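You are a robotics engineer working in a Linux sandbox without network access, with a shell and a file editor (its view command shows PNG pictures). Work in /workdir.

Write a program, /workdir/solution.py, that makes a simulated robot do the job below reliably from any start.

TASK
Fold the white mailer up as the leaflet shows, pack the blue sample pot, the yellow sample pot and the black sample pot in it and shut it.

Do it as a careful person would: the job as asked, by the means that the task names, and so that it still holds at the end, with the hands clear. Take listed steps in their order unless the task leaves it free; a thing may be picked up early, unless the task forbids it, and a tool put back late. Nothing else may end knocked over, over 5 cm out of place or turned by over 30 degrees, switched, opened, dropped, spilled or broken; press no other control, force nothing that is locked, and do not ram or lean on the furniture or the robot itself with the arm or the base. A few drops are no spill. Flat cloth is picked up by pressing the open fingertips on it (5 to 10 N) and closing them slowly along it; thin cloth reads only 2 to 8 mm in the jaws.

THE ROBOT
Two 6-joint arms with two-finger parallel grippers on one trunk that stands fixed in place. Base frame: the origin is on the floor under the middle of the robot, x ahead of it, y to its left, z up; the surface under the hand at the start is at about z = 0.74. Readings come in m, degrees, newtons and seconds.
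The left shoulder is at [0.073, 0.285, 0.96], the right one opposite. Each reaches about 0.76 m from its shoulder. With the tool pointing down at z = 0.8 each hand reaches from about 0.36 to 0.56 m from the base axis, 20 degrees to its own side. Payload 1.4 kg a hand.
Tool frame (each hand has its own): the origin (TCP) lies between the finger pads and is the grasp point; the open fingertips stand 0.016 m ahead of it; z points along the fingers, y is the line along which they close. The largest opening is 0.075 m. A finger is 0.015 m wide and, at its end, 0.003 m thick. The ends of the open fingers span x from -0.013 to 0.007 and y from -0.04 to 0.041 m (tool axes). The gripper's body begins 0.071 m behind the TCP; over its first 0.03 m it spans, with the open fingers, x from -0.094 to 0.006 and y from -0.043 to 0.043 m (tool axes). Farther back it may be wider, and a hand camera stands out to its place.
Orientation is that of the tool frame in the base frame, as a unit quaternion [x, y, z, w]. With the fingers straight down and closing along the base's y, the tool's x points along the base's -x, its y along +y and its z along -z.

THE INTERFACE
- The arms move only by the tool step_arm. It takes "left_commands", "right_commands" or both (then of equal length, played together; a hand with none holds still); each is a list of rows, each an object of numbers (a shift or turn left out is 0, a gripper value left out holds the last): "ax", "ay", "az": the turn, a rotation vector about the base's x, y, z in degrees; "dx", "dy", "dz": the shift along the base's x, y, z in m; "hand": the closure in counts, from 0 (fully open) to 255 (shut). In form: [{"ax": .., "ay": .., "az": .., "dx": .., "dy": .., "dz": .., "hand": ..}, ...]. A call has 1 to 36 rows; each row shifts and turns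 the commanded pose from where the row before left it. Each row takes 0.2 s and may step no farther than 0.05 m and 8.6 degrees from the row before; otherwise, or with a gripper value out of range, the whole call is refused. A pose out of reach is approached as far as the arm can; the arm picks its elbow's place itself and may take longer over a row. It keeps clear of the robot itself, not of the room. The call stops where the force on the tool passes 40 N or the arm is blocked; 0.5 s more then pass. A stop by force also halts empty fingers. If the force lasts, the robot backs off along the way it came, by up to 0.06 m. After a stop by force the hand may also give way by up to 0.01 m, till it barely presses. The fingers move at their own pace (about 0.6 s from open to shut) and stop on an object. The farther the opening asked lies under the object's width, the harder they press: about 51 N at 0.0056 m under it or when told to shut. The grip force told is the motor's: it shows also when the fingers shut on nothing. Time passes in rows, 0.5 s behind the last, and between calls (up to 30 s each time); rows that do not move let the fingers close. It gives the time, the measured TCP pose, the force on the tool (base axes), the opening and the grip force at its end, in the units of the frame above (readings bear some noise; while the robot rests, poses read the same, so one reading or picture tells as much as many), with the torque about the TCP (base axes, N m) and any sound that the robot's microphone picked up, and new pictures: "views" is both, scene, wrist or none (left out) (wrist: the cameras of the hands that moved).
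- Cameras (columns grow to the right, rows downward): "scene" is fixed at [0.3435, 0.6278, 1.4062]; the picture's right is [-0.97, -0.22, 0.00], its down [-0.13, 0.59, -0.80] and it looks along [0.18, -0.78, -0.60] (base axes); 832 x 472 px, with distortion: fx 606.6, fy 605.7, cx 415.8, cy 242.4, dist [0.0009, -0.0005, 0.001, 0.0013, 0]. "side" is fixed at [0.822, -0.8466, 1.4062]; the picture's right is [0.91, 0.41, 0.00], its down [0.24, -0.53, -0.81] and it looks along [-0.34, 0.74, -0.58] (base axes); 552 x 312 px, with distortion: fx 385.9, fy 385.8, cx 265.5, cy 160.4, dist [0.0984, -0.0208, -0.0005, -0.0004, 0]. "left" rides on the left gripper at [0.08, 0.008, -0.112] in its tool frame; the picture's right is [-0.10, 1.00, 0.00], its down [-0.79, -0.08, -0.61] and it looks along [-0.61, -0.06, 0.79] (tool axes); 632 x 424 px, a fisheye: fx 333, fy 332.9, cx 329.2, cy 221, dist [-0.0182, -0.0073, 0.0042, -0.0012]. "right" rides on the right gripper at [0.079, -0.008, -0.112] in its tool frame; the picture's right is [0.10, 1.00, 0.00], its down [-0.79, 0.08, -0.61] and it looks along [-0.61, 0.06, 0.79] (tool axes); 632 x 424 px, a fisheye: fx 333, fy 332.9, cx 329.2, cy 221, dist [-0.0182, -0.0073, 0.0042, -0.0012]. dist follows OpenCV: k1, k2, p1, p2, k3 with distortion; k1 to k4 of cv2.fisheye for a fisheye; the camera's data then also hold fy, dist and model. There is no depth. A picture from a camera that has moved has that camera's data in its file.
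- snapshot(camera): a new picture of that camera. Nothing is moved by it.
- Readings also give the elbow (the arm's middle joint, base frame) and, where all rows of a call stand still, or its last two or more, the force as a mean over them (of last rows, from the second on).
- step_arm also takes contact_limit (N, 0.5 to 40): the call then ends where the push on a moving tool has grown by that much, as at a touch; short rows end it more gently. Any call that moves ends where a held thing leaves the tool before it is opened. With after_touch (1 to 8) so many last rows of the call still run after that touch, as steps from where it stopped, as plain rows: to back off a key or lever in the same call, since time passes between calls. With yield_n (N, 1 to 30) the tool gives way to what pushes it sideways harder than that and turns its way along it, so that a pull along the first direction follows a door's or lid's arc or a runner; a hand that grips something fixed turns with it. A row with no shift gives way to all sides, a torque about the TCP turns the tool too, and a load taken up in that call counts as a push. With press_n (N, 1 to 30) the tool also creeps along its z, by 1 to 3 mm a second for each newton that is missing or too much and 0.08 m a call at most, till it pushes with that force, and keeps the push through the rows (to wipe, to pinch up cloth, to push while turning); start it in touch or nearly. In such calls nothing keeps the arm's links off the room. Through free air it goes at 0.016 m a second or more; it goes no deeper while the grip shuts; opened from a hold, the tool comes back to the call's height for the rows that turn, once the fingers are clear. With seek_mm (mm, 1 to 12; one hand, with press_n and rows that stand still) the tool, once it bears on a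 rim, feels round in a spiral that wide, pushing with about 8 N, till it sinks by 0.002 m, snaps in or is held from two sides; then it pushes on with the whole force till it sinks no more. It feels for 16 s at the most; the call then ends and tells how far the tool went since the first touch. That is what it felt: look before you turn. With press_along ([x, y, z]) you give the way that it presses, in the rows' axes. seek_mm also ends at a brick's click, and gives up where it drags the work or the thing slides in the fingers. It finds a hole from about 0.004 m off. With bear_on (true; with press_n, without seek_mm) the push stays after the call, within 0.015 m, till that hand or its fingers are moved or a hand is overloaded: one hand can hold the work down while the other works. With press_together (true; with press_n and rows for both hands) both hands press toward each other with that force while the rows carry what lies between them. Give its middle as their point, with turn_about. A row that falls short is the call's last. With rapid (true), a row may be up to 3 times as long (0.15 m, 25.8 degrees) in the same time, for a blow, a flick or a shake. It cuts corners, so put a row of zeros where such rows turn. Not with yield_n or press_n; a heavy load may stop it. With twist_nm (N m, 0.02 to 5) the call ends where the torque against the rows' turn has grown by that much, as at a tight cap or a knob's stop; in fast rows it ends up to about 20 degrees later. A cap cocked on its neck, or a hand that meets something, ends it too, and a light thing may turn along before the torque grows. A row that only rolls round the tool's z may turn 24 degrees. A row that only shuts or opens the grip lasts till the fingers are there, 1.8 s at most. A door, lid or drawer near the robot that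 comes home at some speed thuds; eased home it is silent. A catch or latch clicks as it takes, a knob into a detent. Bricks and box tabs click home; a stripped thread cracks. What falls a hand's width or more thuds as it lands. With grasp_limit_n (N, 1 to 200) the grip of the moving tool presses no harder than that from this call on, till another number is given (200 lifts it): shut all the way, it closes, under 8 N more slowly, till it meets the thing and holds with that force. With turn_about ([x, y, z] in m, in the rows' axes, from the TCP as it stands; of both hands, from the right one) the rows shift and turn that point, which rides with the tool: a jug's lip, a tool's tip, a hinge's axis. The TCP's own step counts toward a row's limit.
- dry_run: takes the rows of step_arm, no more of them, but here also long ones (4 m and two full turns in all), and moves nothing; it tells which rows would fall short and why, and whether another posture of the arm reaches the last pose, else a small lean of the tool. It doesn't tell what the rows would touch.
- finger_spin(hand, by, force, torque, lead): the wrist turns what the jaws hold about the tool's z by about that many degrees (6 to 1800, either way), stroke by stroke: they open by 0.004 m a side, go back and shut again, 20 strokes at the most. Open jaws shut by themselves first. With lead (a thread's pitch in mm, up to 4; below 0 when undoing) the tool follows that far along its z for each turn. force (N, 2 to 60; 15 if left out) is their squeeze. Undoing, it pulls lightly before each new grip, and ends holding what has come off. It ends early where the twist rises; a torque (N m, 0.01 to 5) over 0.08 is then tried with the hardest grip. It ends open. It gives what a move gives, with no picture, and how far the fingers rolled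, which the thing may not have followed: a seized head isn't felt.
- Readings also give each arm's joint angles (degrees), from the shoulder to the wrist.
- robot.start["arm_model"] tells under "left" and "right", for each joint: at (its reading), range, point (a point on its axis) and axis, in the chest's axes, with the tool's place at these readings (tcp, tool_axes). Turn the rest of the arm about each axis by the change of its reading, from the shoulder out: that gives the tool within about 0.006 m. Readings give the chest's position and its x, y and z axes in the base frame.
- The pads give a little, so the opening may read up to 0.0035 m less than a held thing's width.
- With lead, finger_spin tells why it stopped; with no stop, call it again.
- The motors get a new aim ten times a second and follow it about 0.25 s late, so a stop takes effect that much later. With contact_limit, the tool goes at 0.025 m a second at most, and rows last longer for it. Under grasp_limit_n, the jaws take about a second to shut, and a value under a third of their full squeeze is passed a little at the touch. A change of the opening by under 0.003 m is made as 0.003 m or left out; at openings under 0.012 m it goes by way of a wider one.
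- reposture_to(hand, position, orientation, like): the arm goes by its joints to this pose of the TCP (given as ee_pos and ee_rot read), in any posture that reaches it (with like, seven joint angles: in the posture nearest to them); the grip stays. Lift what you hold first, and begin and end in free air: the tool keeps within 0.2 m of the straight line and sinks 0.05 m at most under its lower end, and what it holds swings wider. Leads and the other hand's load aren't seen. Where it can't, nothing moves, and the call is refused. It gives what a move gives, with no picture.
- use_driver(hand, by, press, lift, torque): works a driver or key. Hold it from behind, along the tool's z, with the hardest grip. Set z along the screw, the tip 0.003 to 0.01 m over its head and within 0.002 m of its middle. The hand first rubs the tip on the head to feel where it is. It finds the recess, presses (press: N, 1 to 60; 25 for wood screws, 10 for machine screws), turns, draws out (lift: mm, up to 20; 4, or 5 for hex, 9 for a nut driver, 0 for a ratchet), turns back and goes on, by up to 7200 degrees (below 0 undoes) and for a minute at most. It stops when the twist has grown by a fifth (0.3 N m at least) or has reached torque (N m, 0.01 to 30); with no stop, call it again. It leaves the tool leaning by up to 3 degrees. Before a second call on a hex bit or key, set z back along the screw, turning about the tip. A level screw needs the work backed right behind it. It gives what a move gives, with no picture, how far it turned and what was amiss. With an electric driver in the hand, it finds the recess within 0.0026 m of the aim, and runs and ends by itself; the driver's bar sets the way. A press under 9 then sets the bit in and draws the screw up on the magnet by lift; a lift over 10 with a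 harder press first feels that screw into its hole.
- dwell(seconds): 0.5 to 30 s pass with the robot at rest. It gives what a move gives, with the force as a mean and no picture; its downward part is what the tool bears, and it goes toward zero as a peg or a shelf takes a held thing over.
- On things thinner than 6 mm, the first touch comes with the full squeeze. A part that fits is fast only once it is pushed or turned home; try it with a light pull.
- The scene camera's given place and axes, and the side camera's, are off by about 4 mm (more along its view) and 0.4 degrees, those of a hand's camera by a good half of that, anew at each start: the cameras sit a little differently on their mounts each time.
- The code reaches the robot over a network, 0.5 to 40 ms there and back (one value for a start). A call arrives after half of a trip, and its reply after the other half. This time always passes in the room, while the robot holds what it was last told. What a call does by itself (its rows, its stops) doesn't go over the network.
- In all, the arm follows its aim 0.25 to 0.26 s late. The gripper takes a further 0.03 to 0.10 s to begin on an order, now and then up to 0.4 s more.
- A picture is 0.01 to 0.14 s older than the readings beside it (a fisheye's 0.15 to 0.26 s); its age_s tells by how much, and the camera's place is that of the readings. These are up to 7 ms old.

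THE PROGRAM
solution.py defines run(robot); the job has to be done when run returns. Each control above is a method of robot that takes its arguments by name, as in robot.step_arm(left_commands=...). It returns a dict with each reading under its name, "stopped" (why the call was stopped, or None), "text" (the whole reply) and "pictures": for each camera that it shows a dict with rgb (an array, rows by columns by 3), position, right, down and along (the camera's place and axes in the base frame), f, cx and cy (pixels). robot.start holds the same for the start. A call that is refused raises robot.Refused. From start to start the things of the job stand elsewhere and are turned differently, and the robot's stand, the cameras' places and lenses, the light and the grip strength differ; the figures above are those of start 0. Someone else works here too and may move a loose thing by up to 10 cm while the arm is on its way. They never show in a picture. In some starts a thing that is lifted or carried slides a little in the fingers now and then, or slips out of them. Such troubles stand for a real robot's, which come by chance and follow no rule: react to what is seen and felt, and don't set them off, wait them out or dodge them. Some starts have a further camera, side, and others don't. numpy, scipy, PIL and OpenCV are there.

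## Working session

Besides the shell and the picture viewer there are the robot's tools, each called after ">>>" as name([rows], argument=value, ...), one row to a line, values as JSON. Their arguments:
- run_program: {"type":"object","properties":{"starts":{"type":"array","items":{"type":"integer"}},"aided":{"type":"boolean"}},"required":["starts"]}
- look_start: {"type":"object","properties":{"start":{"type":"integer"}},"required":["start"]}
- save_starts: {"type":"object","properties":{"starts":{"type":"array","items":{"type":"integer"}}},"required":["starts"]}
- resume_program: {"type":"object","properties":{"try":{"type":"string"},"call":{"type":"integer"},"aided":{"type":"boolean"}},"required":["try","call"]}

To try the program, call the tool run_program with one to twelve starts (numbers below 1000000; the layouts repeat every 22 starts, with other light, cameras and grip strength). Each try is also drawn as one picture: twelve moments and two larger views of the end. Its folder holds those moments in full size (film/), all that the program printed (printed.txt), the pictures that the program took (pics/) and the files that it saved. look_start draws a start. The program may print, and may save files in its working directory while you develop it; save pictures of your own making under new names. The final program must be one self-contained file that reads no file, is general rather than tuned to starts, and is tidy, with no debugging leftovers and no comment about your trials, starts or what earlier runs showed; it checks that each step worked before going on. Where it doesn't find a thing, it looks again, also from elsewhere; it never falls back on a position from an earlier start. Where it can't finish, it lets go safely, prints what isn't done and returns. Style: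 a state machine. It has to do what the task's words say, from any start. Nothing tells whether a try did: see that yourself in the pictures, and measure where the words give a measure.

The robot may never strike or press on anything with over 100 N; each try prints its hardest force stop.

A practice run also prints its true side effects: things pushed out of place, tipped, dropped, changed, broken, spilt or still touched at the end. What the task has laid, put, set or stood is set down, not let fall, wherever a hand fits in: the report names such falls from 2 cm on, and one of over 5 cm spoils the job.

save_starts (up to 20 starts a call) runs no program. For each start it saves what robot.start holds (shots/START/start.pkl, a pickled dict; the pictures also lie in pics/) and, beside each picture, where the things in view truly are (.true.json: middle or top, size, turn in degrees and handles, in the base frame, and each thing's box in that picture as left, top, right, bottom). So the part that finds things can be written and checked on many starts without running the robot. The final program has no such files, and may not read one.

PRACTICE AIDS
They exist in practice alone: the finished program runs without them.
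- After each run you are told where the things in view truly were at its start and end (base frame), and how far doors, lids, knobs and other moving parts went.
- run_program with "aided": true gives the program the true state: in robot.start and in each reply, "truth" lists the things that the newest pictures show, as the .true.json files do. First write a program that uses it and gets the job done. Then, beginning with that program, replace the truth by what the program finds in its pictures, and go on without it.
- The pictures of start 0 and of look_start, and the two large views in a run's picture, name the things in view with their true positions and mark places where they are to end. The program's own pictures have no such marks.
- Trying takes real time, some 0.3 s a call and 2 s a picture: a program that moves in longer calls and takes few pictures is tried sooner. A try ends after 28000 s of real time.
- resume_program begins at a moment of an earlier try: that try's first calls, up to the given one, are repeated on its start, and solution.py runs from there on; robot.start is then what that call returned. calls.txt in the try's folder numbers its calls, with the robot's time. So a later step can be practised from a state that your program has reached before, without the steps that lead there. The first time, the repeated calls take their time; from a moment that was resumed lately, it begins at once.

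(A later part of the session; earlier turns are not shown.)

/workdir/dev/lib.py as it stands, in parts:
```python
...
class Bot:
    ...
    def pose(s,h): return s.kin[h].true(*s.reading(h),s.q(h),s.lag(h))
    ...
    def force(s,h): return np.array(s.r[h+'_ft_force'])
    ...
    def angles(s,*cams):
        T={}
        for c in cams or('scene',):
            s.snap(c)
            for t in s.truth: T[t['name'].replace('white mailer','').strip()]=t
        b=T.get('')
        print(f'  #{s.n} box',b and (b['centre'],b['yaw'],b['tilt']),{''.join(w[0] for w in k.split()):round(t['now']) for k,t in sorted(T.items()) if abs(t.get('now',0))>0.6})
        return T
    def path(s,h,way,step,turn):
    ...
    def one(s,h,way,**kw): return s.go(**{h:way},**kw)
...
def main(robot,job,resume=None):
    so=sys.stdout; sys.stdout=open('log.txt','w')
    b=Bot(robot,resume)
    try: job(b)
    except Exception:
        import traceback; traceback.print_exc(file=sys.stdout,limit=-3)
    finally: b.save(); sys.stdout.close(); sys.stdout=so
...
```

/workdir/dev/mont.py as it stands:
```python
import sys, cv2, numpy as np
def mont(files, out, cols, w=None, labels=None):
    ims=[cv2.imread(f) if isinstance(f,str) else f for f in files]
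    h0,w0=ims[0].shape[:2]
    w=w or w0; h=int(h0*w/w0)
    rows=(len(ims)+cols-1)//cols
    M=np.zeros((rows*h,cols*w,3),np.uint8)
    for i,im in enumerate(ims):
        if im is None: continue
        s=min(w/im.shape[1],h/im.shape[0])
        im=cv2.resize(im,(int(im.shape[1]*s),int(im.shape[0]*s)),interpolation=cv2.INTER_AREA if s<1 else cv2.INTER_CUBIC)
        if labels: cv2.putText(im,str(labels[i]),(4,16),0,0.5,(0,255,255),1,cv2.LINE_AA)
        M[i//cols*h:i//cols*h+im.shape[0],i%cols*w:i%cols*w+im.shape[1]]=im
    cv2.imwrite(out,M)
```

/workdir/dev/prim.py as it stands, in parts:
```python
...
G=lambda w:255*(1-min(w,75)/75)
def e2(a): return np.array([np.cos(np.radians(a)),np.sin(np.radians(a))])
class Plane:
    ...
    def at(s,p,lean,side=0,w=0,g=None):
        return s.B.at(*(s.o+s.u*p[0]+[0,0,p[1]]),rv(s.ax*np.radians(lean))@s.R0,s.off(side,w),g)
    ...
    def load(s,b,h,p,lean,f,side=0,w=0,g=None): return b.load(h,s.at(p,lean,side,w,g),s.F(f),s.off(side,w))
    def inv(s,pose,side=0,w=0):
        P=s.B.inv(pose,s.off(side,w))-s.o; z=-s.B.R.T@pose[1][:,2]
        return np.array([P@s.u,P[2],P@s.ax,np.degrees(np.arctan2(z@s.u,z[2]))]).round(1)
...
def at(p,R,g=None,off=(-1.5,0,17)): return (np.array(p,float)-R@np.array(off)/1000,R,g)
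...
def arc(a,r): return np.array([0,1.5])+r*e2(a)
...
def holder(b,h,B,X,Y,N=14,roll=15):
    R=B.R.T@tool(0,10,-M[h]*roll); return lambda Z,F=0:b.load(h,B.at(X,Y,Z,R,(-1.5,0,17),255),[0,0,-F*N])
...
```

```bash
cd /workdir; cat dev/mv.py dev/prim.py; cat solution.py
```

```text
from lib import *
from fit import samples,fit,camT
def wait(b,s):
    b.note(); b.r=b.robot.dwell(seconds=s); b.n+=1
def hold(b,h,n=14,rows=8,d=(0,0,-1)):
    b.note(); b.r=b.robot.step_arm(**{h+'_commands':[{} for _ in range(rows)]},press_n=n,press_along=list(d),bear_on=True); b.n+=1
    b.cmd[h]=b.reading(h); print(f'#{b.n} hold',h,b.pose(h)[0],b.force(h),b.r['stopped'])
def learn(b,h,B):
    P,N=samples(); wait(b,.5); c=b.snap(h); p,R=b.view(h,c); Q=B.R@rz(-90)
    if b.robot.__class__.__name__=='Fake': return
    wide=np.trace(b.kin[h].C[:6,:6])>.0022
    p1,R1,n,e,_=fit(c,P,N,Q.T@(p-B.p),Q.T@R,ranges=(45,30,30,20,20,12,6,3,3) if wide else (20,12,6,3,3))
    cp,cR=camT(c); dR=Q@R1@cR.T; t=b.reading(h)[0]; y=0
    if n>100 and e<.5: y=b.kin[h].learn(b.q(h),b.lag(h),np.r_[B.p+Q@p1+dR@(t-cp)-t,logR(dR)])
    print('learn',h,n,round(e,2),(y*np.array([1e3,1e3,1e3,57,57,57])).round(1))
CAL=[(-20,70,110,40,5,0),(-90,40,70,90,25,-15),(-100,0,90,10,10,20),(-20,-10,60,115,25,-15),(40,30,70,60,30,0),(100,110,60,20,25,-20),(110,100,90,100,10,-25),(0,190,50,90,20,0),(-60,150,100,70,-15,10),(0,170,60,10,15,20),(30,80,60,125,15,-20),(-60,80,70,-15,0,0)]
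def calibrate(b,B):
    b.go(left=[([0.27,0.38,0.93],tool(0))],right=[([0.27,-0.38,0.93],tool(0))],quiet=True)
    for h,m in(('right',1),('left',-1)):
        for k,(X,Y,Z,hd,pi,ro) in enumerate(CAL):
            w=B.at(X,-m*Y,Z,tool(m*hd,pi,m*ro),g=255*(k%2)); q,e,mg=b.kin[h].ik(*w[:2])
            if e>1e-4 or mg<5: print('skip',h,k); continue
            b.one(h,[w],quiet=True); learn(b,h,B)
        b.one(h,[([0.3,-m*.35,0.9],tool(0))],quiet=True)
def drag(b,B,T,pts=((0,120),(0,-120)),N=5):
    R={'left':tool(-45,10),'right':tool(45,10)}; P=dict(zip(H2,pts))
    def at(C,h,Z): return Box(*(C.p+C.R@np.r_[P[h],0]/1000)[:2],-90).at(0,0,Z,R[h],g=255)
    b.go(**{h:[at(B,h,70),at(B,h,15)] for h in H2},quiet=True)
    b.go(**{h:[at(B,h,3),b.load(h,at(B,h,3),[0,0,-N])] for h in H2},step=.005)
    p0={h:b.pose(h)[0]-at(B,h,3)[0] for h in H2}; a=logR(T.R@B.R.T)[2]; y0=np.degrees(np.arctan2(B.R[1,0],B.R[0,0]))-90
    Cs=[Box(*(B.p+(T.p-B.p)*t)[:2],y0+np.degrees(a)*t) for t in np.linspace(0,1,8)[1:]]
    b.go(**{h:[b.load(h,at(C,h,3),[0,0,-N]) for C in Cs] for h in H2},step=.01)
    for k in range(2):
        e={h:(at(T,h,3)[0]+p0[h]-b.pose(h)[0])*[1,1,0] for h in H2}; print(e)
        b.go(**{h:[(b.aim(h)[0]+e[h],)] for h in H2},step=.005)
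    b.go(**{h:[b.pose(h),at(T,h,20),at(T,h,70)] for h in H2},step=.015)
def fake(b): return b.robot.__class__.__name__=='Fake'
def found(b):
    T=[]
    if fake(b): b.n+=2; b.robot.n+=2; return b.v['B']
    for c in('scene','side'): b.snap(c); T+=b.truth
    B=b.v['B']=true_box(T); print('box',B.p,np.degrees(np.arctan2(B.R[1,0],B.R[0,0])).round(1)); return B
def tip(pose,off=(-1.5,0,17)): return pose[0]+pose[1]@np.array(off)/1000
def servo(b,ways,holds={},gain=.7,lim=.04,quiet=False,step=.015):
    "one call per waypoint; the fingertip's error is fed back"
    bias=b.v.setdefault('bias',{h:np.zeros(3) for h in H2}); n=max(map(len,ways.values()))
    for i in range(n):
        W={h:w[min(i,len(w)-1)] for h,w in ways.items()}; C=dict(W)
        for h,(w,F) in holds.items(): W[h]=w; C[h]=b.load(h,w,F)
        if b.go(**{h:[(c[0]+bias[h],)+tuple(c[1:])] for h,c in C.items()},quiet=quiet or i<n-1,step=step): return True
        for h in W:
            bias[h]+=gain*(tip(W[h])-tip(b.pose(h)))*[1,1,h not in holds]; bias[h]*=min(1,lim/(np.linalg.norm(bias[h])+1e-9))
from lib import *
from mv import *
G=lambda w:255*(1-min(w,75)/75)
def e2(a): return np.array([np.cos(np.radians(a)),np.sin(np.radians(a))])
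class Plane:
    "upright plane across a hinge: u outward from o, Z up; lean>0 tips the hand's body outward; side +1 outer finger"
    def __init__(s,B,o,u,head,pitch=0):
        s.B=B; s.o=np.r_[o,0.]; s.u=np.r_[u,0.]; s.ax=np.cross([0,0,1],s.u); s.R0=tool(head,pitch); s.sg=np.sign(s.R0[:,1]@s.u)
    def off(s,side,w): return (-1.5,s.sg*side*w/2,17)
    def at(s,p,lean,side=0,w=0,g=None):
        return s.B.at(*(s.o+s.u*p[0]+[0,0,p[1]]),rv(s.ax*np.radians(lean))@s.R0,s.off(side,w),g)
    def F(s,f): return s.B.R@(s.u*f[0]+[0,0,f[1]])
    def load(s,b,h,p,lean,f,side=0,w=0,g=None): return b.load(h,s.at(p,lean,side,w,g),s.F(f),s.off(side,w))
    def inv(s,pose,side=0,w=0):
        P=s.B.inv(pose,s.off(side,w))-s.o; z=-s.B.R.T@pose[1][:,2]
        return np.array([P@s.u,P[2],P@s.ax,np.degrees(np.arctan2(z@s.u,z[2]))]).round(1)
def width(b,h): return b.r[h+'_gripper_width']*1000
def press(b,h,B,X,Y,R,N=15,g=255,Z=3,top=60):
    H=lambda Z:B.at(X,Y,Z,R,(-1.5,0,17),g)
    b.one(h,[H(top),H(Z+11)],quiet=True); b.one(h,[H(Z),b.load(h,H(Z),[0,0,-N])],step=.005,quiet=True); return H
def link(phi,beta,r,n=0): return np.array([0,1.5])+63*e2(phi)+6.9*e2(phi+beta/2)+r*e2(phi+beta)+n*e2(phi+beta-90)

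M={'left':1,'right':-1}
def ang(B): return np.degrees(np.arctan2(B.R[1,0],B.R[0,0]))
def wrap(a): return (a+180)%360-180
def at(p,R,g=None,off=(-1.5,0,17)): return (np.array(p,float)-R@np.array(off)/1000,R,g)
def azim(h,p): return np.degrees(np.arctan2(p[1]-.285*M[h],p[0]-.07))
def park(b,*hs,g=None):
    b.go(**{h:[([.3,.36*M[h],.9],tool(0),g)] for h in hs or H2},step=.045,turn=8.4,quiet=True)
def now(T,k,d=50): return next((t['now'] for n,t in T.items() if ''.join(w[0] for w in n.split())==k),0) or d
def carry(b,h,p,q,Z=0):
    R=tool(azim(h,p)); R2=tool(azim(h,q)); z=lambda p,Z:np.r_[p[:2],.74+Z/1000]
    b.one(h,[at(z(p,70),R,0),at(z(p,5),R)+(.012,)],quiet=True); b.one(h,[(None,None,255)]*2,grasp_limit_n=20)
    b.one(h,[at(z(p,70),R),at(z(q,70),R2),at(z(q,5+Z),R2)+(.01,)],quiet=True); b.one(h,[(None,None,0)]*2+[at(z(q,70),R2)],grasp_limit_n=200,quiet=True)
SPOTS=np.array([(x,y*m) for m in(1,-1) for x,y in((0,60),(-35,125),(35,125),(0,190),(-92,55),(-92,115),(93,55),(93,115),(150,50),(215,50),(195,105),(268,40))]+[(0,0),(185,0),(93,0)],float)
def between(B,T,t,c=(55,0,0)):
    c=np.array(c)/1000; p=B.p+B.R@c; p=p+(T.p+T.R@c-p)*t; a=ang(B)+wrap(ang(T)-ang(B))*t; return Box(*(p-rz(a)@c)[:2],a-90)
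def slide(b,B,T,edge=.28,N=5):
    ts=np.linspace(0,1,11); Cs=[between(B,T,t) for t in ts]; W=np.array([C.p[:2]+SPOTS@C.R[:2,:2].T/1000 for C in Cs])
    ok={h:(np.linalg.norm(W-[.07,.285*M[h]],axis=2)<.49)&(W[...,0]>edge+.015)&(W[...,1]*M[h]>-.1) for h in H2}
    sep=W[:,:,None,1]-W[:,None,:,1]; good=np.cumprod(ok['left'][:,:,None]&ok['right'][:,None,:]&(sep>.14),0).sum(0)
    i,j=np.unravel_index(np.argmax(good+np.minimum(np.linalg.norm(SPOTS[:,None]-SPOTS[None],axis=2),300)/400),good.shape); n=good[i,j]; print('slide',SPOTS[i],SPOTS[j],n)
    ix={'left':i,'right':j}; w=lambda h,k,Z=0:at(np.r_[W[k,ix[h]],.743+Z/1000],tool(-15*M[h],15),255)
    b.go(**{h:[w(h,0,60),w(h,0,11)] for h in H2},quiet=True)
    b.go(**{h:[w(h,0),b.load(h,w(h,0),[0,0,-N])] for h in H2},step=.005,quiet=True); e0={h:tip(b.pose(h))-tip(w(h,0)) for h in H2}
    b.go(**{h:[b.load(h,w(h,k),[0,0,-N])+(.03,) for k in range(1,n)] for h in H2},quiet=True)
    for k in range(2):
        e={h:(tip(w(h,n-1))+e0[h]-tip(b.pose(h)))*[1,1,0] for h in H2}
        if max(map(np.linalg.norm,e.values()))>.004: b.go(**{h:[(b.aim(h)[0]+e[h],)] for h in H2},step=.008,quiet=True)
    b.go(**{h:[b.pose(h),w(h,n-1,15),w(h,n-1,70)] for h in H2},step=.02,quiet=True); b.v['B']=Cs[n-1]
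def place(b,T):
    for k in range(5):
        B=found(b)
        if abs(wrap(ang(T)-ang(B)))<7 and np.linalg.norm(T.p-B.p)<.018: return B
        slide(b,B,T)
def pinch_up(b,h,pl,L,tos=((18,0),(35,8),(38,12)),N=14,sq=6):
    "pl(pitch) gives the plane"
    P=pl(0); u=max(L+5-75,-8); w=L+5-u
    b.one(h,[P.at((u,60),2,-1,w,G(w)),P.at((u,14),2,-1,w)],quiet=True)
    b.one(h,[P.at((u,3),3,-1,w),P.load(b,h,(u,3),3,(0,-N),-1,w)],step=.005,quiet=True); print('B',P.inv(b.pose(h),-1,w),'A',P.inv(b.pose(h),1,w))
    for k,(to,pitch) in enumerate(tos):
        b.one(h,[(None,None,255)],grasp_limit_n=sq,quiet=True); w=width(b,h); print('w',w,end=' ')
        b.one(h,[pl(pitch*t).load(b,h,(u,3),-to*t,(0,-N),-1,w) for t in(.33,.67,1)],turn=6,quiet=True); w1=width(b,h); print('B',P.inv(b.pose(h),-1,w1),'A',P.inv(b.pose(h),1,w1),w1,end=''); b.angles(h)
        w=min(75,L+6-u)
        if k<len(tos)-1: b.one(h,[pl(pitch).load(b,h,(u,3),-to+5,(0,-N),-1,w,G(w)),pl(pitch/2).load(b,h,(u,3),-to/2,(0,-N),-1,w),P.load(b,h,(u,3),0,(0,-N),-1,w)],quiet=True); b.angles(h)
    b.one(h,[pl(pitch).load(b,h,(u,3),-to+5,(0,-N),-1,75,0),pl(pitch).load(b,h,(u,3),-to+15,(0,-N/2),-1,75),pl(pitch).at((u,8),-to+20,-1,75),pl(pitch).at((u,55),0,-1,75)],grasp_limit_n=200,quiet=True)
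def arc(a,r): return np.array([0,1.5])+r*e2(a)
def other(h): return 'left' if h=='right' else 'right'
def holder(b,h,B,X,Y,N=14,roll=15):
    R=B.R.T@tool(0,10,-M[h]*roll); return lambda Z,F=0:b.load(h,B.at(X,Y,Z,R,(-1.5,0,17),255),[0,0,-F*N])
def take(b,h,P,L,a,pitch,lean=50,w=28):
    "jaws round a flap that stands at a; returns the tips' distance from the hinge"
    d=e2(90-lean); n=e2(180-lean); E=arc(a,L)+1.5*e2(a-90)-2*n; z=4.5+5.5*np.sin(np.radians(pitch))*d[1]; s=min((E[1]-z)/d[1],L-20)
    b.one(h,[P.at(E+22*d+[0,15],lean,1,w,G(w)),P.at(E+12*d,lean,1,w)],quiet=True); b.one(h,[P.at(E-s*d,lean,1,w)],step=.008,quiet=True); print('under',P.inv(b.pose(h),1,w),s)
    r=L-s; b.one(h,[P.at(arc(a+(90-lean-a)*t,L)-s*d+(1-t)*n*x/2,lean,g=G(x)) for t,x in((0,18),(.15,10),(.4,3),(.7,0),(1,0),(1,0))]); return r
def unhold(b,h,H): b.one(h,[b.pose(h),H(20),H(80)],quiet=True); park(b,h)
def stroke(b,h,P,a0,a1,r,lag,N=5):
    b.one(h,[P.load(b,h,arc(a,r),90-a-lag*(a-a0)/(a1-a0),(0,-N)) for a in np.linspace(a0,a1,6)[1:]],turn=5)
def let(b,h,P,a1,r,a):
    b.one(h,[P.at(arc(x,r),90-x) for x in np.linspace(a1,a,4)[1:]]+[P.at(arc(a,r),90-a,g=G(24)),(None,)],quiet=True)
import sys; sys.path.insert(0,'/workdir/dev')
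from prim import *
def run(robot): main(robot,job,resume=('046_start4',116))
def job(b):
    B=b.v['B']
    h='right'; pl=lambda p:Plane(B,(-61.5,35),(-1,0),-90,p)
    pinch_up(b,h,pl,62.8); a=now(b.angles(h),'fw',20); B=found(b); P=pl(20)
    r=take(b,h,P,62.8,a,20); b.angles(h); stroke(b,h,P,40,90,r,6); b.angles(h)
    stroke(b,h,pl(25),90,138,r,10,7); b.angles(h); wait(b,5); b.angles(h); let(b,h,P,138,r,80); b.one(h,[P.at(arc(80,110),10)]); b.angles(h,'side')
    B=found(b); park(b,'right')
    h='left'; pl=lambda p:Plane(B,(244,20),(1,0),-90,p)
    pinch_up(b,h,pl,56.7,((18,0),(35,8))); a=now(b.angles(h),'tf',15); B=found(b); P=pl(15)
    r=take(b,h,P,56.7,a,15); b.angles(h); stroke(b,h,P,40,100,r,8); b.angles(h);let(b,h,P,100,r,52); b.one(h,[P.at(arc(52,110),30)]); b.angles(h,'side')
```

```bash
cd /workdir; ls runs | tr '\n' ' '; grep -l -i "scoop" runs/*/solution.py; for r in runs/00[5-9]* runs/01* runs/02* runs/03[0-3]*; do echo "== $r $(wc -l < $r/solution.py) $(grep -o 'def [a-z_]*' $r/solution.py | tr '\n' ' ')"; done; cat dev/v.py dev/fake.py dev/box.py dev/fit.py
```

```text
003_start2 004_start2 004_start24 005_start2 006_start2 007_start2 008_start2 009_start2 010_start2 011_start2 012_start4 013_start4 014_start4 015_start4 016_start8 017_start4 018_start4 019_start4 020_start4 021_start4 022_start4 023_start4 024_start4 025_start4 026_start4 027_start4 028_start4 029_start4 030_start4 031_start4 032_start4 033_start4 034_start4 035_start4 036_start4 037_start4 038_start4 039_start4 040_start4 041_start4 042_start4 043_start4 044_start4 045_start4 046_start4 047_start4 048_start4 == runs/005_start2 14 def run def job 
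== runs/006_start2 17 def run def job 
== runs/007_start2 17 def run def job 
== runs/008_start2 17 def run def job 
== runs/009_start2 17 def run def job 
== runs/010_start2 10 def run def job 
== runs/011_start2 22 def run def job 
== runs/012_start4 22 def run def job 
== runs/013_start4 22 def run def job 
== runs/014_start4 20 def run def job 
== runs/015_start4 25 def run def job 
== runs/016_start8 25 def run def job def rows 
== runs/017_start4 24 def run def job def arc 
== runs/018_start4 31 def run def still def job def arc 
== runs/019_start4 24 def run def job def arc 
== runs/020_start4 24 def run def job def arc 
== runs/021_start4 9 def run def job 
== runs/022_start4 22 def run def job 
== runs/023_start4 24 def run def job def arc 
== runs/024_start4 23 def run def job def arc 
== runs/025_start4 25 def run def job def arc 
== runs/026_start4 25 def run def job def arc 
== runs/027_start4 19 def run def job 
== runs/028_start4 21 def run def job def arc 
== runs/029_start4 20 def run def job 
== runs/030_start4 16 def run def job 
== runs/031_start4 18 def run def job 
== runs/032_start4 17 def run def job 
== runs/033_start4 17 def run def job 
#!/usr/bin/env python3
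"view: v.py [run] cam:n ... -> dev/m1.png"
import sys,glob,pickle; sys.path.insert(0,'/workdir/dev')
from mont import *
import argparse
a=argparse.ArgumentParser(); a.add_argument('-r',default=''); a.add_argument('-c',type=int,default=3); a.add_argument('-w',type=int,default=500); a.add_argument('-s',default=''); a.add_argument('-k',default=''); a.add_argument('-z',type=float,default=.2);a.add_argument('-q',action='store_true'); a=a.parse_args()
run=sorted(glob.glob(f'/workdir/runs/{a.r}*'))[-1]; print(run)
if not a.q: print(open(run+'/log.txt').read())
S=pickle.load(open(run+'/shots.pkl','rb'))
if a.k: S=[s for s in S if s['cam'] in a.k.split(',')]
if a.s: S=eval('S['+a.s+']') if ':' in a.s else [s for s in S if s['n'] in eval('['+a.s+']')]
from lib import project
ims=[]
for s in S:
    im=s['pic']['rgb'][...,::-1].copy()
    if s['cam'] in('scene','side') and a.z:
        c=[t['centre'] for t in (s.get('truth') or []) if t['name']=='white mailer']; c=np.array(c[0] if c else s.get('centre',[.4,0,.74]))+[0,0,.05]
        q=project(s['pic'],c); r=a.z*s['pic']['f']/np.linalg.norm(c-s['pic']['position'])
        k=a.w/(2*r); im=cv2.warpAffine(im,np.array([[k,0,a.w/2-k*q[0]],[0,k,a.w*.375-k*q[1]]]),(a.w,int(a.w*.75)),flags=cv2.INTER_CUBIC)
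    ims.append(im)
import os
if not ims and os.path.exists('/workdir/dev/m1.png'): os.remove('/workdir/dev/m1.png')
if ims: mont(ims,'/workdir/dev/m1.png',min(a.c,len(ims)),a.w,[f"{s['n']} {s['cam']}" for s in S])
"offline reach check of solution.py: fake.py START"
import sys; sys.path.insert(0,'/workdir/dev')
from lib import *
from shape import *
BODY=[boxv((-.2,.13),(-.42,.42),(.82,.92))]
import lib, json, glob, runpy
class Fake:
    Refused=ValueError
    def __init__(s,i):
        s.start=pickle.load(open(f'/workdir/shots/{i}/start.pkl','rb')); T={}
        for f in glob.glob(f'/workdir/shots/{i}/pics/*.true.json'):
            for t in json.load(open(f))['things']: T[t['name']]=t
        s.start['truth']=list(T.values()); s.r=dict(s.start); s.k={h:Kin(s.start,h) for h in('left','right')}; s.n=0; s.low=99
    def sync(s,b):
        for h in s.k:
            p,R=b.cmd[h]; s.r[h+'_ee_pos']=p; s.r[h+'_ee_rot']=Rot.from_matrix(R).as_quat(); s.r[h+'_joint angles']=np.insert(np.degrees(s.k[h].ik(p,R)[0]),2,0)
    def step_arm(s,**kw):
        s.n+=1; r=s.r=dict(s.r,stopped=None,text=''); bad={}
        P={h:[np.array(r[h+'_ee_pos']),Rot.from_quat(r[h+'_ee_rot']).as_matrix(),np.radians(np.array(r[h+'_joint angles'])[J])] for h in s.k}
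        n=max(len(kw.get(h+'_commands',[])) for h in s.k)
        def low(k,v,lim,*a):
            if v<lim and v<bad.get(k,(99,))[0]: bad[k]=(round(v),)+a
        for i in range(n):
            for h in s.k:
                rows=kw.get(h+'_commands')
                if not rows: continue
                row=rows[i]; p,R,q=P[h]; p=p+[row.get(k,0) for k in('dx','dy','dz')]; R=rv(np.radians([row.get(k,0) for k in('ax','ay','az')]))@R
                if 'hand' in row: r[h+'_gripper_width']=.075*(1-row['hand']/255)
                q,e,m=s.k[h].ik(p,R,q); P[h]=[p,R,q]; low('reach '+h,m-e*1000,3,i,np.degrees(q).round(),p.round(3))
            if i%2==(n-1)%2:
                S={h:arm(s.k[h],P[h][2],r[h+'_gripper_width'],h) for h in s.k}
                for h in S: low('body '+h,dist(S[h][:13],BODY,.02)[0]*1000,10,i)
                d=dist(*S.values(),.02); low('hh',d[0]*1000,10,i,d[1:])
        for h in s.k:
            p,R,q=P[h]; r[h+'_ee_pos']=p; r[h+'_ee_rot']=Rot.from_matrix(R).as_quat(); r[h+'_joint angles']=np.insert(np.degrees(q),2,0)
        if bad: print(f'#{s.n}/{n}',bad,file=sys.stderr)
        return r
    def snapshot(s,camera): s.n+=1; return s.start
    def dwell(s,seconds): s.n+=1; return s.r
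os.makedirs('/tmp/fake',exist_ok=True); os.chdir('/tmp/fake')
F=Fake(int(sys.argv[1])); init=Bot.__init__
def init2(s,robot,resume=None):
    init(s,robot,resume); F.n=s.n; F.sync(s); s.r=F.r
Bot.__init__=init2
runpy.run_path('/workdir/solution.py')['run'](F)
L=open('log.txt').read()
print('calls',F.n,L[L.index('Traceback'):] if 'Traceback' in L else 'ok')
"the mailer as hinged panels; X to the lid, Y left, mm"
from lib import *
EAR=[(64.8,90),(122.6,90),(120.4,122),(107.7,146),(68.5,146),(64.8,142)]
WING=[(127,82),(237.5,82),(218.7,134.6),(178,134.6),(150,117),(140,108),(134,100),(129,90)]
rect=lambda x0,x1,y0,y1:[(x0,y0),(x1,y0),(x1,y1),(x0,y1)]
PAN={'base':(None,None,None,rect(-61.5,61.5,-93.2,93.2)),
 'fw':('base',(-61.5,0),(0,1),rect(-124.3,-61.5,-90,90)),'bw':('base',(61.5,0),(0,-1),rect(61.5,124.5,-90,90)),
 'l':('bw',(124.5,0),(0,-1),rect(124.5,244,-82,82)),
 'tf':('l',(244,0),(0,-1),[(244,-76.7),(280,-76.7),(296,-70),(300.7,-56),(300.7,56),(296,70),(280,76.7),(244,76.7)])}
for s,m in(('l',1),('r',-1)):
    M=lambda P,k=1:[(k*x,m*y) for x,y in P]
    PAN[s+'fe']=('fw',(0,90*m),(m,0),M(EAR,-1)); PAN[s+'be']=('bw',(0,90*m),(m,0),M(EAR)); PAN[s+'lw']=('l',(0,82*m),(m,0),M(WING))
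    PAN[s+'ow']=('base',(0,93.2*m),(m,0),M(rect(-63,63,93.2,156.2))); PAN[s+'wt']=(s+'ow',(0,156.2*m),(m,0),M(rect(-59.2,59.2,156.2,163.1)))
    PAN[s+'iw']=(s+'wt',(0,163.1*m),(m,0),M([(-59.2,163.1),(59.2,163.1),(56.3,223),(43,226),(-43,226),(-56.3,223)]))
def frames(A):
    T={}
    for k,(par,c,ax,_) in PAN.items():
        if par is None: T[k]=(np.eye(3),np.zeros(3)); continue
        R,t=T[par]; c=np.r_[c,1.5]; Q=rv(np.r_[ax,0]*np.radians(A.get(k,0))); T[k]=(R@Q,t+R@(c-Q@c))
    return T
def pt(A,k,x,y,z=1.5):
    R,t=frames(A)[k]; return R@[x,y,z]+t
def panels(A,B):
    T=frames(A); return {k:(np.array([(x,y,z) for z in(0,3) for x,y in P[3]])@T[k][0].T+T[k][1])@B.R.T/1000+B.p for k,P in PAN.items()}
import sys,pickle; sys.path.insert(0,'/workdir/dev')
from lib import *
from scipy.ndimage import map_coordinates, gaussian_filter
from scipy.optimize import least_squares
HALF=np.array([(10,-124.3),(90,-124.3),(90,-122.5),(122,-120.3),(146,-107.7),(146,-68.5),(142,-64.8),(142,-63),(156,-63),(156,-59.2),(223,-56.3),(223,-44),(226,-43),(226,-38),(226,-32),(226,-27),(226,-22),(223,-21),(223,21),(226,22),(226,27),(226,32),(226,38),(226,43),(223,44),(223,56.3),(156,59.2),(156,63),(142,63),(142,64.8),(146,68.5),(146,107.7),(122,120.4),(90,122.7),(82,127),(90,129),(100,134),(108,140),(117,150),(126,164),(134.6,178),(134.6,218.7),(82,237.5),(82,244),(76.7,244),(76.7,280),(75,289),(70,296),(63,300),(56,300.7),(0,300.7)])/1000
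def samples(half=HALF,ds=0.004):
    P=[];N=[]
    for a,b in zip(half[:-1],half[1:]):
        L=np.linalg.norm(b-a)
        if L<0.009: continue
        t=(b-a)/L
        for s in np.arange(0.003,L-0.002,ds):
            for m in(1,-1): P.append((a+t*s)*[m,1]); N.append(np.array([t[1],-t[0]])*[m,1])
    P=np.c_[P,np.full(len(P),.003)];N=np.c_[N,np.zeros(len(N))]
    return P,N
def camT(c):
    R=Rot.from_matrix(np.array([c['right'],c['down'],c['along']]).T).as_matrix(); return np.array(c['position'],float),R
def withT(c,p,R): return dict(c,position=p,right=R[:,0],down=R[:,1],along=R[:,2])
def fit(c,P,N,p,R,ranges=(45,30,20,12,6,3,3),dbg=False):
    rgb=c['rgb'].astype(float); g=gaussian_filter(rgb[...,0],0.7); H,W=g.shape
    hi=np.percentile(g,90); dark=gaussian_filter(rgb.max(-1),1)<0.3*hi
    dark=cv2.dilate(cv2.morphologyEx(dark.astype(np.uint8),cv2.MORPH_OPEN,np.ones((9,9))),np.ones((7,7)))>0
    for it,rg in enumerate(ranges):
        cc=withT(c,p,R); q=project(cc,P); T=np.cross([0,0,1],N); t=project(cc,P+T*1e-3)-q; n=np.c_[t[:,1],-t[:,0]]; n/=np.linalg.norm(n,axis=1)[:,None]
        n*=np.sign(((project(cc,P+N*1e-3)-q)*n).sum(1))[:,None]
        s=np.arange(-rg-3,rg+3.01,.5); X=q[:,None]+s[None,:,None]*n[:,None]
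        v=map_coordinates(g,[X[...,1],X[...,0]],order=1,cval=np.nan); dk=map_coordinates(dark.astype(np.uint8),[X[...,1],X[...,0]],order=0,cval=1)
        d=v[:,4:-8]-v[:,8:-4]; d[~np.isfinite(d)|(dk[:,6:-6]>0)|(v[:,:-12]<.55*hi)]=0; s2=s[6:-6]
        k=np.argmax(d*(1-.3*np.abs(s2)/rg),1); i=np.arange(len(k)); ok=(d[i,k]>.1*hi)&(k>0)&(k<len(s2)-1)&((P-p)@R[:,2]>0.02)
        k=np.clip(k,1,len(s2)-2); a,b,e=d[i,k-1],d[i,k],d[i,k+1]; off=s2[k]+.25*np.clip((a-e)/(a-2*b+e-1e-9),-1,1)
        m=q+off[:,None]*n
        def res(x):
            r=((project(withT(c,p+x[:3],rv(x[3:])@R),P[ok])-m[ok])*n[ok]).sum(1)
            return np.r_[r,x[:3]*(1500 if it<2 else 30)]
        x=least_squares(res,np.zeros(6),loss='cauchy',f_scale=max(rg/4,.5),x_scale=.01).x; r=res(x)[:-3]
        p=p+x[:3];R=rv(x[3:])@R
    return p,R,ok.sum(),np.median(np.abs(r)),(ok,m,n)
def boxT(x,y,yaw): return np.array([x,y,.74]),rz(yaw)
if __name__=='__main__':
    P,N=samples(); out={}
    for run,B in(('004_start2',boxT(.3222,.0644,-86.8)),('004_start24',boxT(.3222,.0646,-86.8))):
        S=pickle.load(open(f'runs/{run}/shots.pkl','rb')); acc=[]
        for s in S[:32]:
            c=s['pic']; p,R=camT(c); p,R=B[1].T@(p-B[0]),B[1].T@R
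            p1,R1,n,e,_=fit(c,P,N,p,R); s['fit']=(p1,R1,n,e)
        pickle.dump(S,open(f'runs/{run}/fit.pkl','wb'))
```

```bash
cd /workdir; for r in 028 034; do echo "=== $r"; cat runs/${r}_start4/solution.py; cat runs/${r}_start4/log.txt | cut -c1-200 | head -40; done; echo; cat runs/048_start4/log.txt | cut -c1-200 | head -30
```

```text
=== 028
import sys; sys.path.insert(0,'/workdir/dev')
from lib import *
from mv import *
def run(robot): main(robot,job,resume=('027_start4',83))
def job(b):
    B=b.v['B']
    h='left'; y=60; H=tool(90,20); 
    b.go(right=[B.at(75,-10,90,H,g=0),B.at(75,-10,14,H)],left=[B.at(-135,y,90,tool(-90,0,6),g=0)],quiet=True)
    b.go(right=[B.at(75,-10,4,H),b.load('right',B.at(75,-10,4,H),[0,0,-13])],step=.005)
    pitch,roll,F=0,6,3
    L=tool(-90,pitch,roll); o=(-3,37.5*np.sign(L[0,1]*-1),16)
    b.one(h,[B.at(-133,y,50,L,o,g=0),B.at(-133,y,14,L,o),B.at(-133,y,-5,L,o)+(.005,)],quiet=True); x,_,z=B.inv(b.pose(h),o); print(x,z)
    ld=lambda X,Z,fx,fz: b.load(h,B.at(X,y,Z,L,o),B.R@[fx,0,fz],o)
    b.one(h,[ld(-126,z,0,-2),ld(-124,z,F*.7,-2)],step=0.008,quiet=True); print(B.inv(b.pose(h),o),b.force(h))
    for dz in(4,7,9,11,14,18,24,30,38,46):
        b.one(h,[ld(-61.5-np.sqrt(63**2-(dz-4)**2),z+dz,F*.7,0)],quiet=True); b.snap(h); print('  ',dz,B.inv(b.pose(h),o),b.force(h),[t['now'] for t in b.truth if 'front wall' in t['name']])
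    def arc(t,r=42): 
        t=np.radians(t); return B.at(-61.5-r*np.cos(t)-2*np.sin(t),y,z+r*np.sin(t)-3*np.cos(t),L,o)
    for top in(60,90,120):
        b.one(h,[arc(t) for t in range(60,top+1,10)],quiet=True); b.angles('side')
        b.one(h,[arc(t) for t in range(top,39,-10)]+[B.at(-135,y,40,L,o)],quiet=True); b.angles('side')
#85 r (75 -11 1) e=(31 23 57) F=(-4 -2 15) w=74.7
-132.3 -0.3
[-126.2   55.8   -0.1] [ 1.  -2.9 -0.4]
   4 [-122.9   55.7    1. ] [-0.8 -2.3  0.6] [0.2]
   7 [-123.    56.2    1.9] [-0.7 -0.8 -2.1] [0.9]
   9 [-122.4   56.1    4.8] [-1.2 -1.2 -1.6] [1.2]
   11 [-116.8   55.     8. ] [-0.2 -0.6 -0.7] [1.2]
   14 [-115.6   53.3   11.1] [ 0.4 -0.5 -0.8] [1.2]
   18 [-112.    51.9   15.2] [ 0.4 -0.3 -0.5] [1.2]
   24 [-110.8   50.1   21.8] [-0.1 -0.1 -1.3] [1.2]
   30 [-108.2   50.2   27.1] [-1.  -0.2 -1.4] [1.2]
   38 [-103.6   51.1   34.6] [-1.   1.6 -1. ] [1.2]
   46 [-97.6  52.8  42.7] [-2.6  2.8 -0.8] [1.2]
#108 l (-59 53 48) e=(-12 -6 10) F=(-0 -0 0) w=75.1 left hand out of reach, approached as far as the arm can: row 1 (row 1: the arm would meet the other arm; short by 0.015 m and 3.0 degrees)
['left hand out of reach, approached as far as the arm can: row 1 (row 1: the arm would meet the other arm; short by 0.015 m and 3.0 degrees)']
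Traceback (most recent call last):
  File "solution.py", line 20, in job
    b.one(h,[arc(t) for t in range(60,top+1,10)],quiet=True); b.angles('side')
    ~~~~~^^^^^^^^^^^^^^^^^^^^^^^^^^^^^^^^^^^^^^^^^^^^^^^^^^^
  File "/workdir/dev/lib.py", line 151, in one
    def one(s,h,way,**kw): return s.go(**{h:way},**kw)
                                  ~~~~^^^^^^^^^^^^^^^^
  File "/workdir/dev/lib.py", line 147, in go
    if 'out of reach' in s.r['text']: print(extra); raise Halt('reach')
                                                    ^^^^^^^^^^^^^^^^^^^
lib.Halt: reach
=== 034
import sys; sys.path.insert(0,'/workdir/dev')
from lib import *
from mv import *
def run(robot): main(robot,job,resume=('027_start4',83))
def job(b):
    B=b.v['B']
    h='left'; y=45; L=lambda r:tool(-90,0,r)
    o=(-3,37.5*np.sign(L(0)[0,1]),16); oa=(-3,-o[1],16)
    at=lambda Z,r,g=None:B.at(-55,y,Z,L(r),o,g)
    b.go(right=[([.33,-.3,.9],tool(0))],left=[at(70,3,0),at(14,3)],quiet=True)
    b.one(h,[at(3,3),b.load(h,at(3,3),[0,0,-15],o)],step=.005,quiet=True); print(B.inv(b.pose(h),o),B.inv(b.pose(h),oa),b.force(h))
    b.one(h,[(None,None,255)]*2,grasp_limit_n=6); w=b.r[h+'_gripper_width']*1000; print(b.r[h+'_finger_force'])
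    o=(-3,w/2*np.sign(o[1]),16); oa=(-3,-o[1],16); print(B.inv(b.pose(h),o),B.inv(b.pose(h),oa),b.force(h)); x=B.inv(b.pose(h),o)[0]
    for r in(-3,-8,-15,-25,-35):
        b.one(h,[b.load(h,B.at(x,y,3,L(r),o),[0,0,-15],o)],turn=3,quiet=True);  print(r,B.inv(b.pose(h),o),B.inv(b.pose(h),oa),b.force(h),b.r[h+'_gripper_width'],end=''); b.angles(h)
    b.one(h,[(None,None,0)]*2); b.one(h,[b.pose(h),B.at(x,y,70,L(-35),o)]); b.angles(h,'side')
[-58.1  43.    0.5] [-133.1   43.1   -1.8] [ 0.7 -1.2 18. ]
#86 l (-94 44 -0) e=(34 -15 35) F=(1 0 17) w=67.0
6.3
[-60.   43.4   0.6] [-127.    43.7   -1.7] [ 0.6  0.2 17.1]
-3 [-60.2  43.5   0.9] [-127.1   43.8    4.2] [-2.5  1.1 13.1] 0.0666  #88 box ([0.43, -0.001, 0.741], -94.0, 0) {'fw': 5}
-8 [-59.9  43.1   0.8] [-126.3   43.4    9.8] [-2.7  1.3 13.4] 0.0666  #90 box ([0.43, -0.001, 0.741], -94.0, 0) {'fw': 10}
-15 [-59.6  42.5   0.8] [-124.5   42.7   17.5] [-3.2  1.2 12.8] 0.064  #92 box ([0.43, -0.001, 0.741], -94.0, 0) {'fw': 18}
-25 [-58.9  42.2   0.6] [-119.8   42.2   28.4] [-4.2  2.6 14.4] 0.0636  #94 box ([0.43, -0.001, 0.741], -94.0, 0) {'fw': 28}
#95 l (-94 48 22) e=(0 0 0) F=(-1 -1 0) w=62.5 stopped in row 4 (left hand): the force on the tool passed its limit at 40 N (the readings are from after the stop); the commanded pose is now the measur
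-35 [-66.   49.    4.2] [-122.7   47.3   40. ] [-0.6 -0.5  0.3] 0.0625  #96 box ([0.432, -0.001, 0.741], -93.0, 0) {'fw': 11}
#97 l (-95 46 24) e=(-1 -1 2) F=(-3 2 3) w=74.7
#98 l (-96 46 24) e=(-9 0 -64) F=(-3 2 4) w=74.7 left hand out of reach, approached as far as the arm can: row 2 (row 2: joint 4 at its end (1 is at the shoulder); short by 0.021 m and 1.0 degrees)
['left hand out of reach, approached as far as the arm can: row 2 (row 2: joint 4 at its end (1 is at the shoulder); short by 0.021 m and 1.0 degrees)']
Traceback (most recent call last):
  File "solution.py", line 16, in job
    b.one(h,[(None,None,0)]*2); b.one(h,[b.pose(h),B.at(x,y,70,L(-35),o)]); b.angles(h,'side')
                                ~~~~~^^^^^^^^^^^^^^^^^^^^^^^^^^^^^^^^^^^^^
  File "/workdir/dev/lib.py", line 151, in one
    def one(s,h,way,**kw): return s.go(**{h:way},**kw)
                                  ~~~~^^^^^^^^^^^^^^^^
  File "/workdir/dev/lib.py", line 147, in go
    if 'out of reach' in s.r['text']: print(extra); raise Halt('reach')
                                                    ^^^^^^^^^^^^^^^^^^^
lib.Halt: reach

B [-6.5  0.5  0.2  1.4] A [68.5 -1.4  0.6  1.4]
w 67.3 B [ -1.5   1.3   1.6 -17.9] A [ 49.2  17.7   1.5 -17.9] 53.3  #121 box ([0.401, -0.094, 0.742], -4.0, 0) {'fw': 2}
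  #123 box ([0.401, -0.095, 0.741], -4.0, 0) {'fw': 2}
w 62.9 B [  2.5   2.9   1.9 -35. ] A [ 34.3  25.3   1.7 -35. ] 38.9  #126 box ([0.401, -0.095, 0.742], -4.0, 0) {'fw': 2}
  #128 box ([0.401, -0.095, 0.742], -4.0, 0) {'fw': 2}
w 61.400000000000006 B [  5.7   2.9   1.4 -38.8] A [ 34.9  26.3   1.2 -38.8] 37.400000000000006  #131 box ([0.401, -0.097, 0.742], -4.0, 0) {'fw': 4}
  #133 box ([0.4, -0.093, 0.742], -4.0, 0) {'fw': 4}
box [ 0.4   -0.093  0.74 ] 86.0
under [67.9  8.4  2.  50.2] -4.4445211366956086
#138 r (-115 33 47) e=(-1 -1 1) F=(0 -0 -0) w=0.0
  #139 box ([0.4, -0.093, 0.742], -4.0, 0) {'fw': 4}
#140 r (-67 46 60) e=(-1 0 0) F=(2 -3 -1) w=0.0
  #141 box ([0.4, -0.093, 0.742], -4.0, 0) {'fw': 4}
#142 r (-3 39 17) e=(-1 -1 1) F=(-1 -0 1) w=0.0
  #143 box ([0.4, -0.093, 0.742], -4.0, 0) {'fw': 4}
  #145 box ([0.4, -0.093, 0.742], -4.0, 0) {'fw': 4}
#147 r (-84 35 109) e=(-2 1 -2) F=(2 -3 -3) w=24.1
  #149 box ([0.4, -0.093, 0.742], -4.0, 0) {'fw': 4}
box [ 0.4   -0.093  0.74 ] 86.0
B [-8.   0.7  0.8  1.7] A [61.7 -1.4  0.5  1.7]
w 60.3 B [ -1.2   1.1  -0.5 -18.4] A [ 55.3  19.8  -0.3 -18.4] 59.6  #157 box ([0.401, -0.091, 0.742], -4.0, 0) {'fw': 4, 'tf': 22}
  #159 box ([0.401, -0.091, 0.742], -4.0, 0) {'fw': 4, 'tf': 4}
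w 59.9 B [ -1.1   2.8  -0.2 -34.9] A [ 34.1  27.3  -0.1 -34.9] 42.9  #162 box ([0.401, -0.089, 0.742], -4.0, 0) {'fw': 4, 'tf': 12}
  #164 box ([0.4, -0.089, 0.742], -4.0, 0) {'fw': 4, 'tf': 12}
box [ 0.4   -0.089  0.74 ] 86.0
under [50.2  8.6 -1.2 50.1] 8.188372726746552
#169 l (280 19 35) e=(-2 0 1) F=(-0 2 1) w=2.2
  #170 box ([0.4, -0.095, 0.742], -4.0, 0) {'fw': 4, 'l': 2, 'tf': 29}
#171 l (225 17 54) e=(-8 -9 15) F=(1 4 7) w=1.9
  #172 box ([0.398, -0.099, 0.742], -5.0, 0) {'fw': 4, 'tf': 99}
```

View /workdir/start0/pics/000_scene.png

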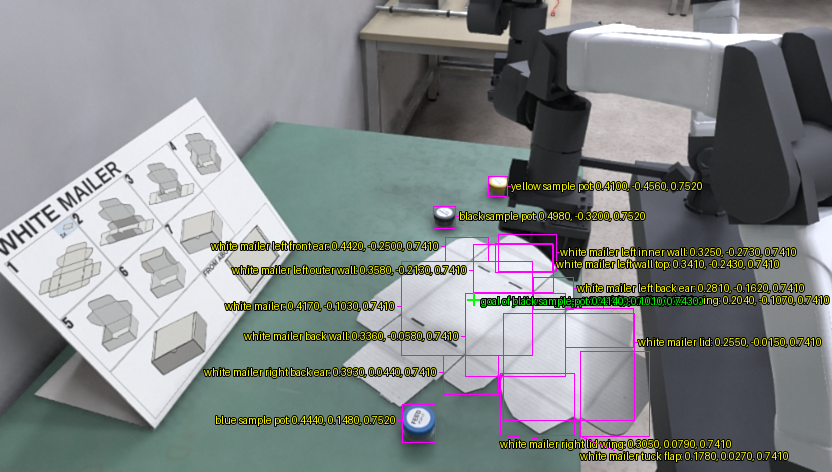

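```bash
cd /workdir; cat > solution.py <<'E'
import sys; sys.path.insert(0,'/workdir/dev')
from prim import *
def run(robot): main(robot,job,resume=('046_start4',116))
def job(b):
    B=b.v['B']; L=62.8; w=45
    H=holder(b,'left',B,40,0); b.one('left',[H(60),H(14)],quiet=True); b.one('left',[H(3),H(3,1)],step=.005)
    h='right'; P=Plane(B,(-61.5,35),(-1,0),-90,0)
    for lean,F,N in((60,4,4),(45,4,4),(30,4,4),(45,7,7)):
        z=2.5*np.sin(np.radians(lean))
        b.one(h,[P.at((L+9,40),lean,1,w,G(w)),P.at((L+9,12),lean,1,w)],quiet=True)
        b.one(h,[P.at((L+9,z),lean,1,w),P.load(b,h,(L+9,z),lean,(0,-N),1,w)],step=.005,quiet=True); print(lean,'down',P.inv(b.pose(h),1,w),b.force(h))
        b.one(h,[P.load(b,h,(L-1,z),lean,(-F,-N),1,w)],step=.006,quiet=True); print('in',P.inv(b.pose(h),1,w),b.force(h),end=''); b.angles(h)
        for a in(4,10):
            b.one(h,[P.load(b,h,arc(a,L-1),lean,-F*e2(a)+1*e2(a+90),1,w)],step=.004,quiet=True); print(a,P.inv(b.pose(h),1,w),b.force(h),end=''); b.angles(h)
        b.one(h,[P.at((L+9,10),lean,1,w),P.at((L+9,40),lean,1,w)],quiet=True); b.angles(h)
E
python3 dev/fake.py 4
```

```text
calls 158 ok
```

>>> resume_program(try="046_start4", call=116, aided=true)

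```text
start 4: the program ran to its end; ended at 206 s after 42 calls; force stops 0; side effects: sample box is still touched; picture: runs/049_start4/film.png
truly, at the start (base frame, m): white mailer middle [0.427, -0.021, 0.741], turned -105.0 degrees; blue sample pot middle [0.575, 0.373, 0.752], turned 164.0 degrees; white mailer inside top [0.431, -0.022, 0.743], turned -105.0 degrees; yellow sample pot middle [0.455, -0.353, 0.752], turned 140.0 degrees; black sample pot middle [0.515, -0.263, 0.752], turned 137.0 degrees; white mailer right inner wall middle [0.377, -0.209, 0.741], turned to 0.0 degrees (shut 90.0, open 0.0); white mailer right wall top middle [0.386, -0.176, 0.741], turned to 0.0 degrees (shut 90.0, open 0.0); white mailer left front ear middle [0.369, 0.116, 0.741], turned to -0.0 degrees (shut 90.0, open 0.0); white mailer right outer wall middle [0.395, -0.142, 0.741], turned to 0.0 degrees (shut 90.0, open 0.0); white mailer right front ear middle [0.308, -0.111, 0.741], turned to -0.0 degrees (shut 90.0, open 0.0); white mailer front wall middle [0.338, 0.003, 0.741], turned to 0.0 degrees (shut 90.0, open 0.0); white mailer right back ear middle [0.486, -0.158, 0.741], turned to 0.0 degrees (shut 90.0, open 0.0); white mailer left outer wall middle [0.459, 0.1, 0.741], turned to 0.0 degrees (shut 90.0, open 0.0); white mailer left wall top middle [0.468, 0.133, 0.741], turned to 0.0 degrees (shut 90.0, open 0.0); white mailer left inner wall middle [0.477, 0.166, 0.741], turned to 0.0 degrees (shut 90.0, open 0.0); white mailer back wall middle [0.517, -0.045, 0.741], turned to -0.0 degrees (shut 90.0, open 0.0)
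truly, at the end (base frame, m): white mailer middle [0.401, -0.09, 0.741], turned -4.0 degrees; blue sample pot middle [0.575, 0.373, 0.752], turned 164.0 degrees; white mailer inside top [0.402, -0.086, 0.743], turned -4.0 degrees; yellow sample pot middle [0.455, -0.353, 0.752], turned 140.0 degrees; black sample pot middle [0.363, -0.425, 0.752], turned 110.0 degrees; white mailer back wall middle [0.408, 0.003, 0.741], turned to 0.0 degrees (shut 90.0, open 0.0); white mailer front wall middle [0.395, -0.182, 0.742], turned to 0.8 degrees (shut 90.0, open 0.0); white mailer left front ear middle [0.278, -0.173, 0.742], turned to 0.1 degrees (shut 90.0, open 0.0); white mailer left back ear middle [0.291, 0.01, 0.742], turned to 0.2 degrees (shut 90.0, open 0.0); white mailer left outer wall middle [0.277, -0.081, 0.742], turned to 0.0 degrees (shut 90.0, open 0.0); white mailer right back ear middle [0.525, -0.006, 0.742], turned to 0.3 degrees (shut 90.0, open 0.0); white mailer right outer wall middle [0.526, -0.098, 0.742], turned to 0.0 degrees (shut 90.0, open 0.0); white mailer lid middle [0.414, 0.094, 0.742], turned to -0.0 degrees (shut 90.0, open 0.0); white mailer left wall top middle [0.242, -0.079, 0.742], turned to 0.1 degrees (shut 90.0, open 0.0); white mailer right front ear middle [0.512, -0.189, 0.742], turned to 0.2 degrees (shut 90.0, open 0.0); white mailer right wall top middle [0.561, -0.1, 0.742], turned to 0.1 degrees (shut 90.0, open 0.0)
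truly, parts that move: white mailer right inner wall turns from 90 (shut) to 0 (open) degrees: 0 at the start, 0 to 0 on the way, 0 at the end; white mailer right wall top turns from 90 (shut) to 0 (open) degrees: 0 at the start, 0 to 0.1 on the way, 0.1 at the end; white mailer left front ear turns from 90 (shut) to 0 (open) degrees: -0 at the start, -0 to 0.1 on the way, 0.1 at the end; white mailer right outer wall turns from 90 (shut) to 0 (open) degrees: 0 at the start, 0 to 0 on the way, 0 at the end; white mailer right front ear turns from 90 (shut) to 0 (open) degrees: -0 at the start, -0 to 0.2 on the way, 0.2 at the end; white mailer front wall turns from 90 (shut) to 0 (open) degrees: 0 at the start, 0 to 0.9 on the way, 0.8 at the end; white mailer right back ear turns from 90 (shut) to 0 (open) degrees: 0 at the start, 0 to 0.3 on the way, 0.3 at the end; white mailer left outer wall turns from 90 (shut) to 0 (open) degrees: 0 at the start, 0 to 0 on the way, 0 at the end
```

```bash
cd /workdir; python3 dev/v.py -k right -c 4 -w 320
```

```text
/workdir/runs/049_start4
#118 l (42 -1 1) e=(-34 -34 55) F=(-0 -2 17) w=0.0
60 down [72.2  3.4 -1.9 59.9] [-3.3  1.6  5.9]
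in [66.5  4.2 -1.1 60.1] [-4.  -2.1  6.3]  #122 box ([0.401, -0.09, 0.741], -4.0, 0) {}
4 [57.   7.1 -3.2 61.5] [ 0.4 -0.1 -1. ]  #124 box ([0.401, -0.09, 0.741], -4.0, 0) {}
10 [53.1 15.3 -3.9 62.3] [ 1.3 -1.2 -0.8]  #126 box ([0.401, -0.09, 0.741], -4.0, 0) {}
  #128 box ([0.401, -0.09, 0.741], -4.0, 0) {}
45 down [72.3  2.5 -0.5 45.2] [ 1.3 -1.5  5.5]
in [65.   3.2  2.2 45. ] [ 0.5 -5.5  5.5]  #132 box ([0.401, -0.09, 0.741], -4.0, 0) {}
4 [56.9  5.9 -2.3 46.4] [ 2.9 -3.4 -3.4]  #134 box ([0.401, -0.09, 0.741], -4.0, 0) {}
10 [52.2 13.4 -3.2 47.4] [ 1.1 -1.2 -3.1]  #136 box ([0.401, -0.09, 0.741], -4.0, 0) {}
  #138 box ([0.401, -0.09, 0.741], -4.0, 0) {}
30 down [71.8  1.6  0.9 30.1] [-3.9  0.9  5.8]
in [59.1  2.   1.3 30.7] [ 1.8 -2.7  2.6]  #142 box ([0.401, -0.09, 0.741], -4.0, 0) {}
4 [50.2  8.6 -0.4 33.3] [-1.3 -0.1 -3.4]  #144 box ([0.401, -0.09, 0.741], -4.0, 0) {}
10 [47.8 14.5 -0.7 33.3] [ 1.1  0.5 -0.9]  #146 box ([0.401, -0.09, 0.741], -4.0, 0) {}
  #148 box ([0.401, -0.09, 0.741], -4.0, 0) {}
45 down [73.   1.7 -1.4 44.7] [-2.2 -0.3  8.4]
in [66.   2.7 -0.4 44.9] [ -0.1 -10.6   7.1]  #152 box ([0.401, -0.09, 0.741], -4.0, 0) {}
4 [56.6  5.6 -3.9 46.2] [-2.6 -4.7  0.1]  #154 box ([0.401, -0.09, 0.741], -4.0, 0) {}
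10 [54.8 10.2 -4.2 46.5] [-3.5  0.7  0.9]  #156 box ([0.401, -0.09, 0.741], -4.0, 0) {'fw': 1}
  #158 box ([0.401, -0.09, 0.741], -4.0, 0) {'fw': 1}
```

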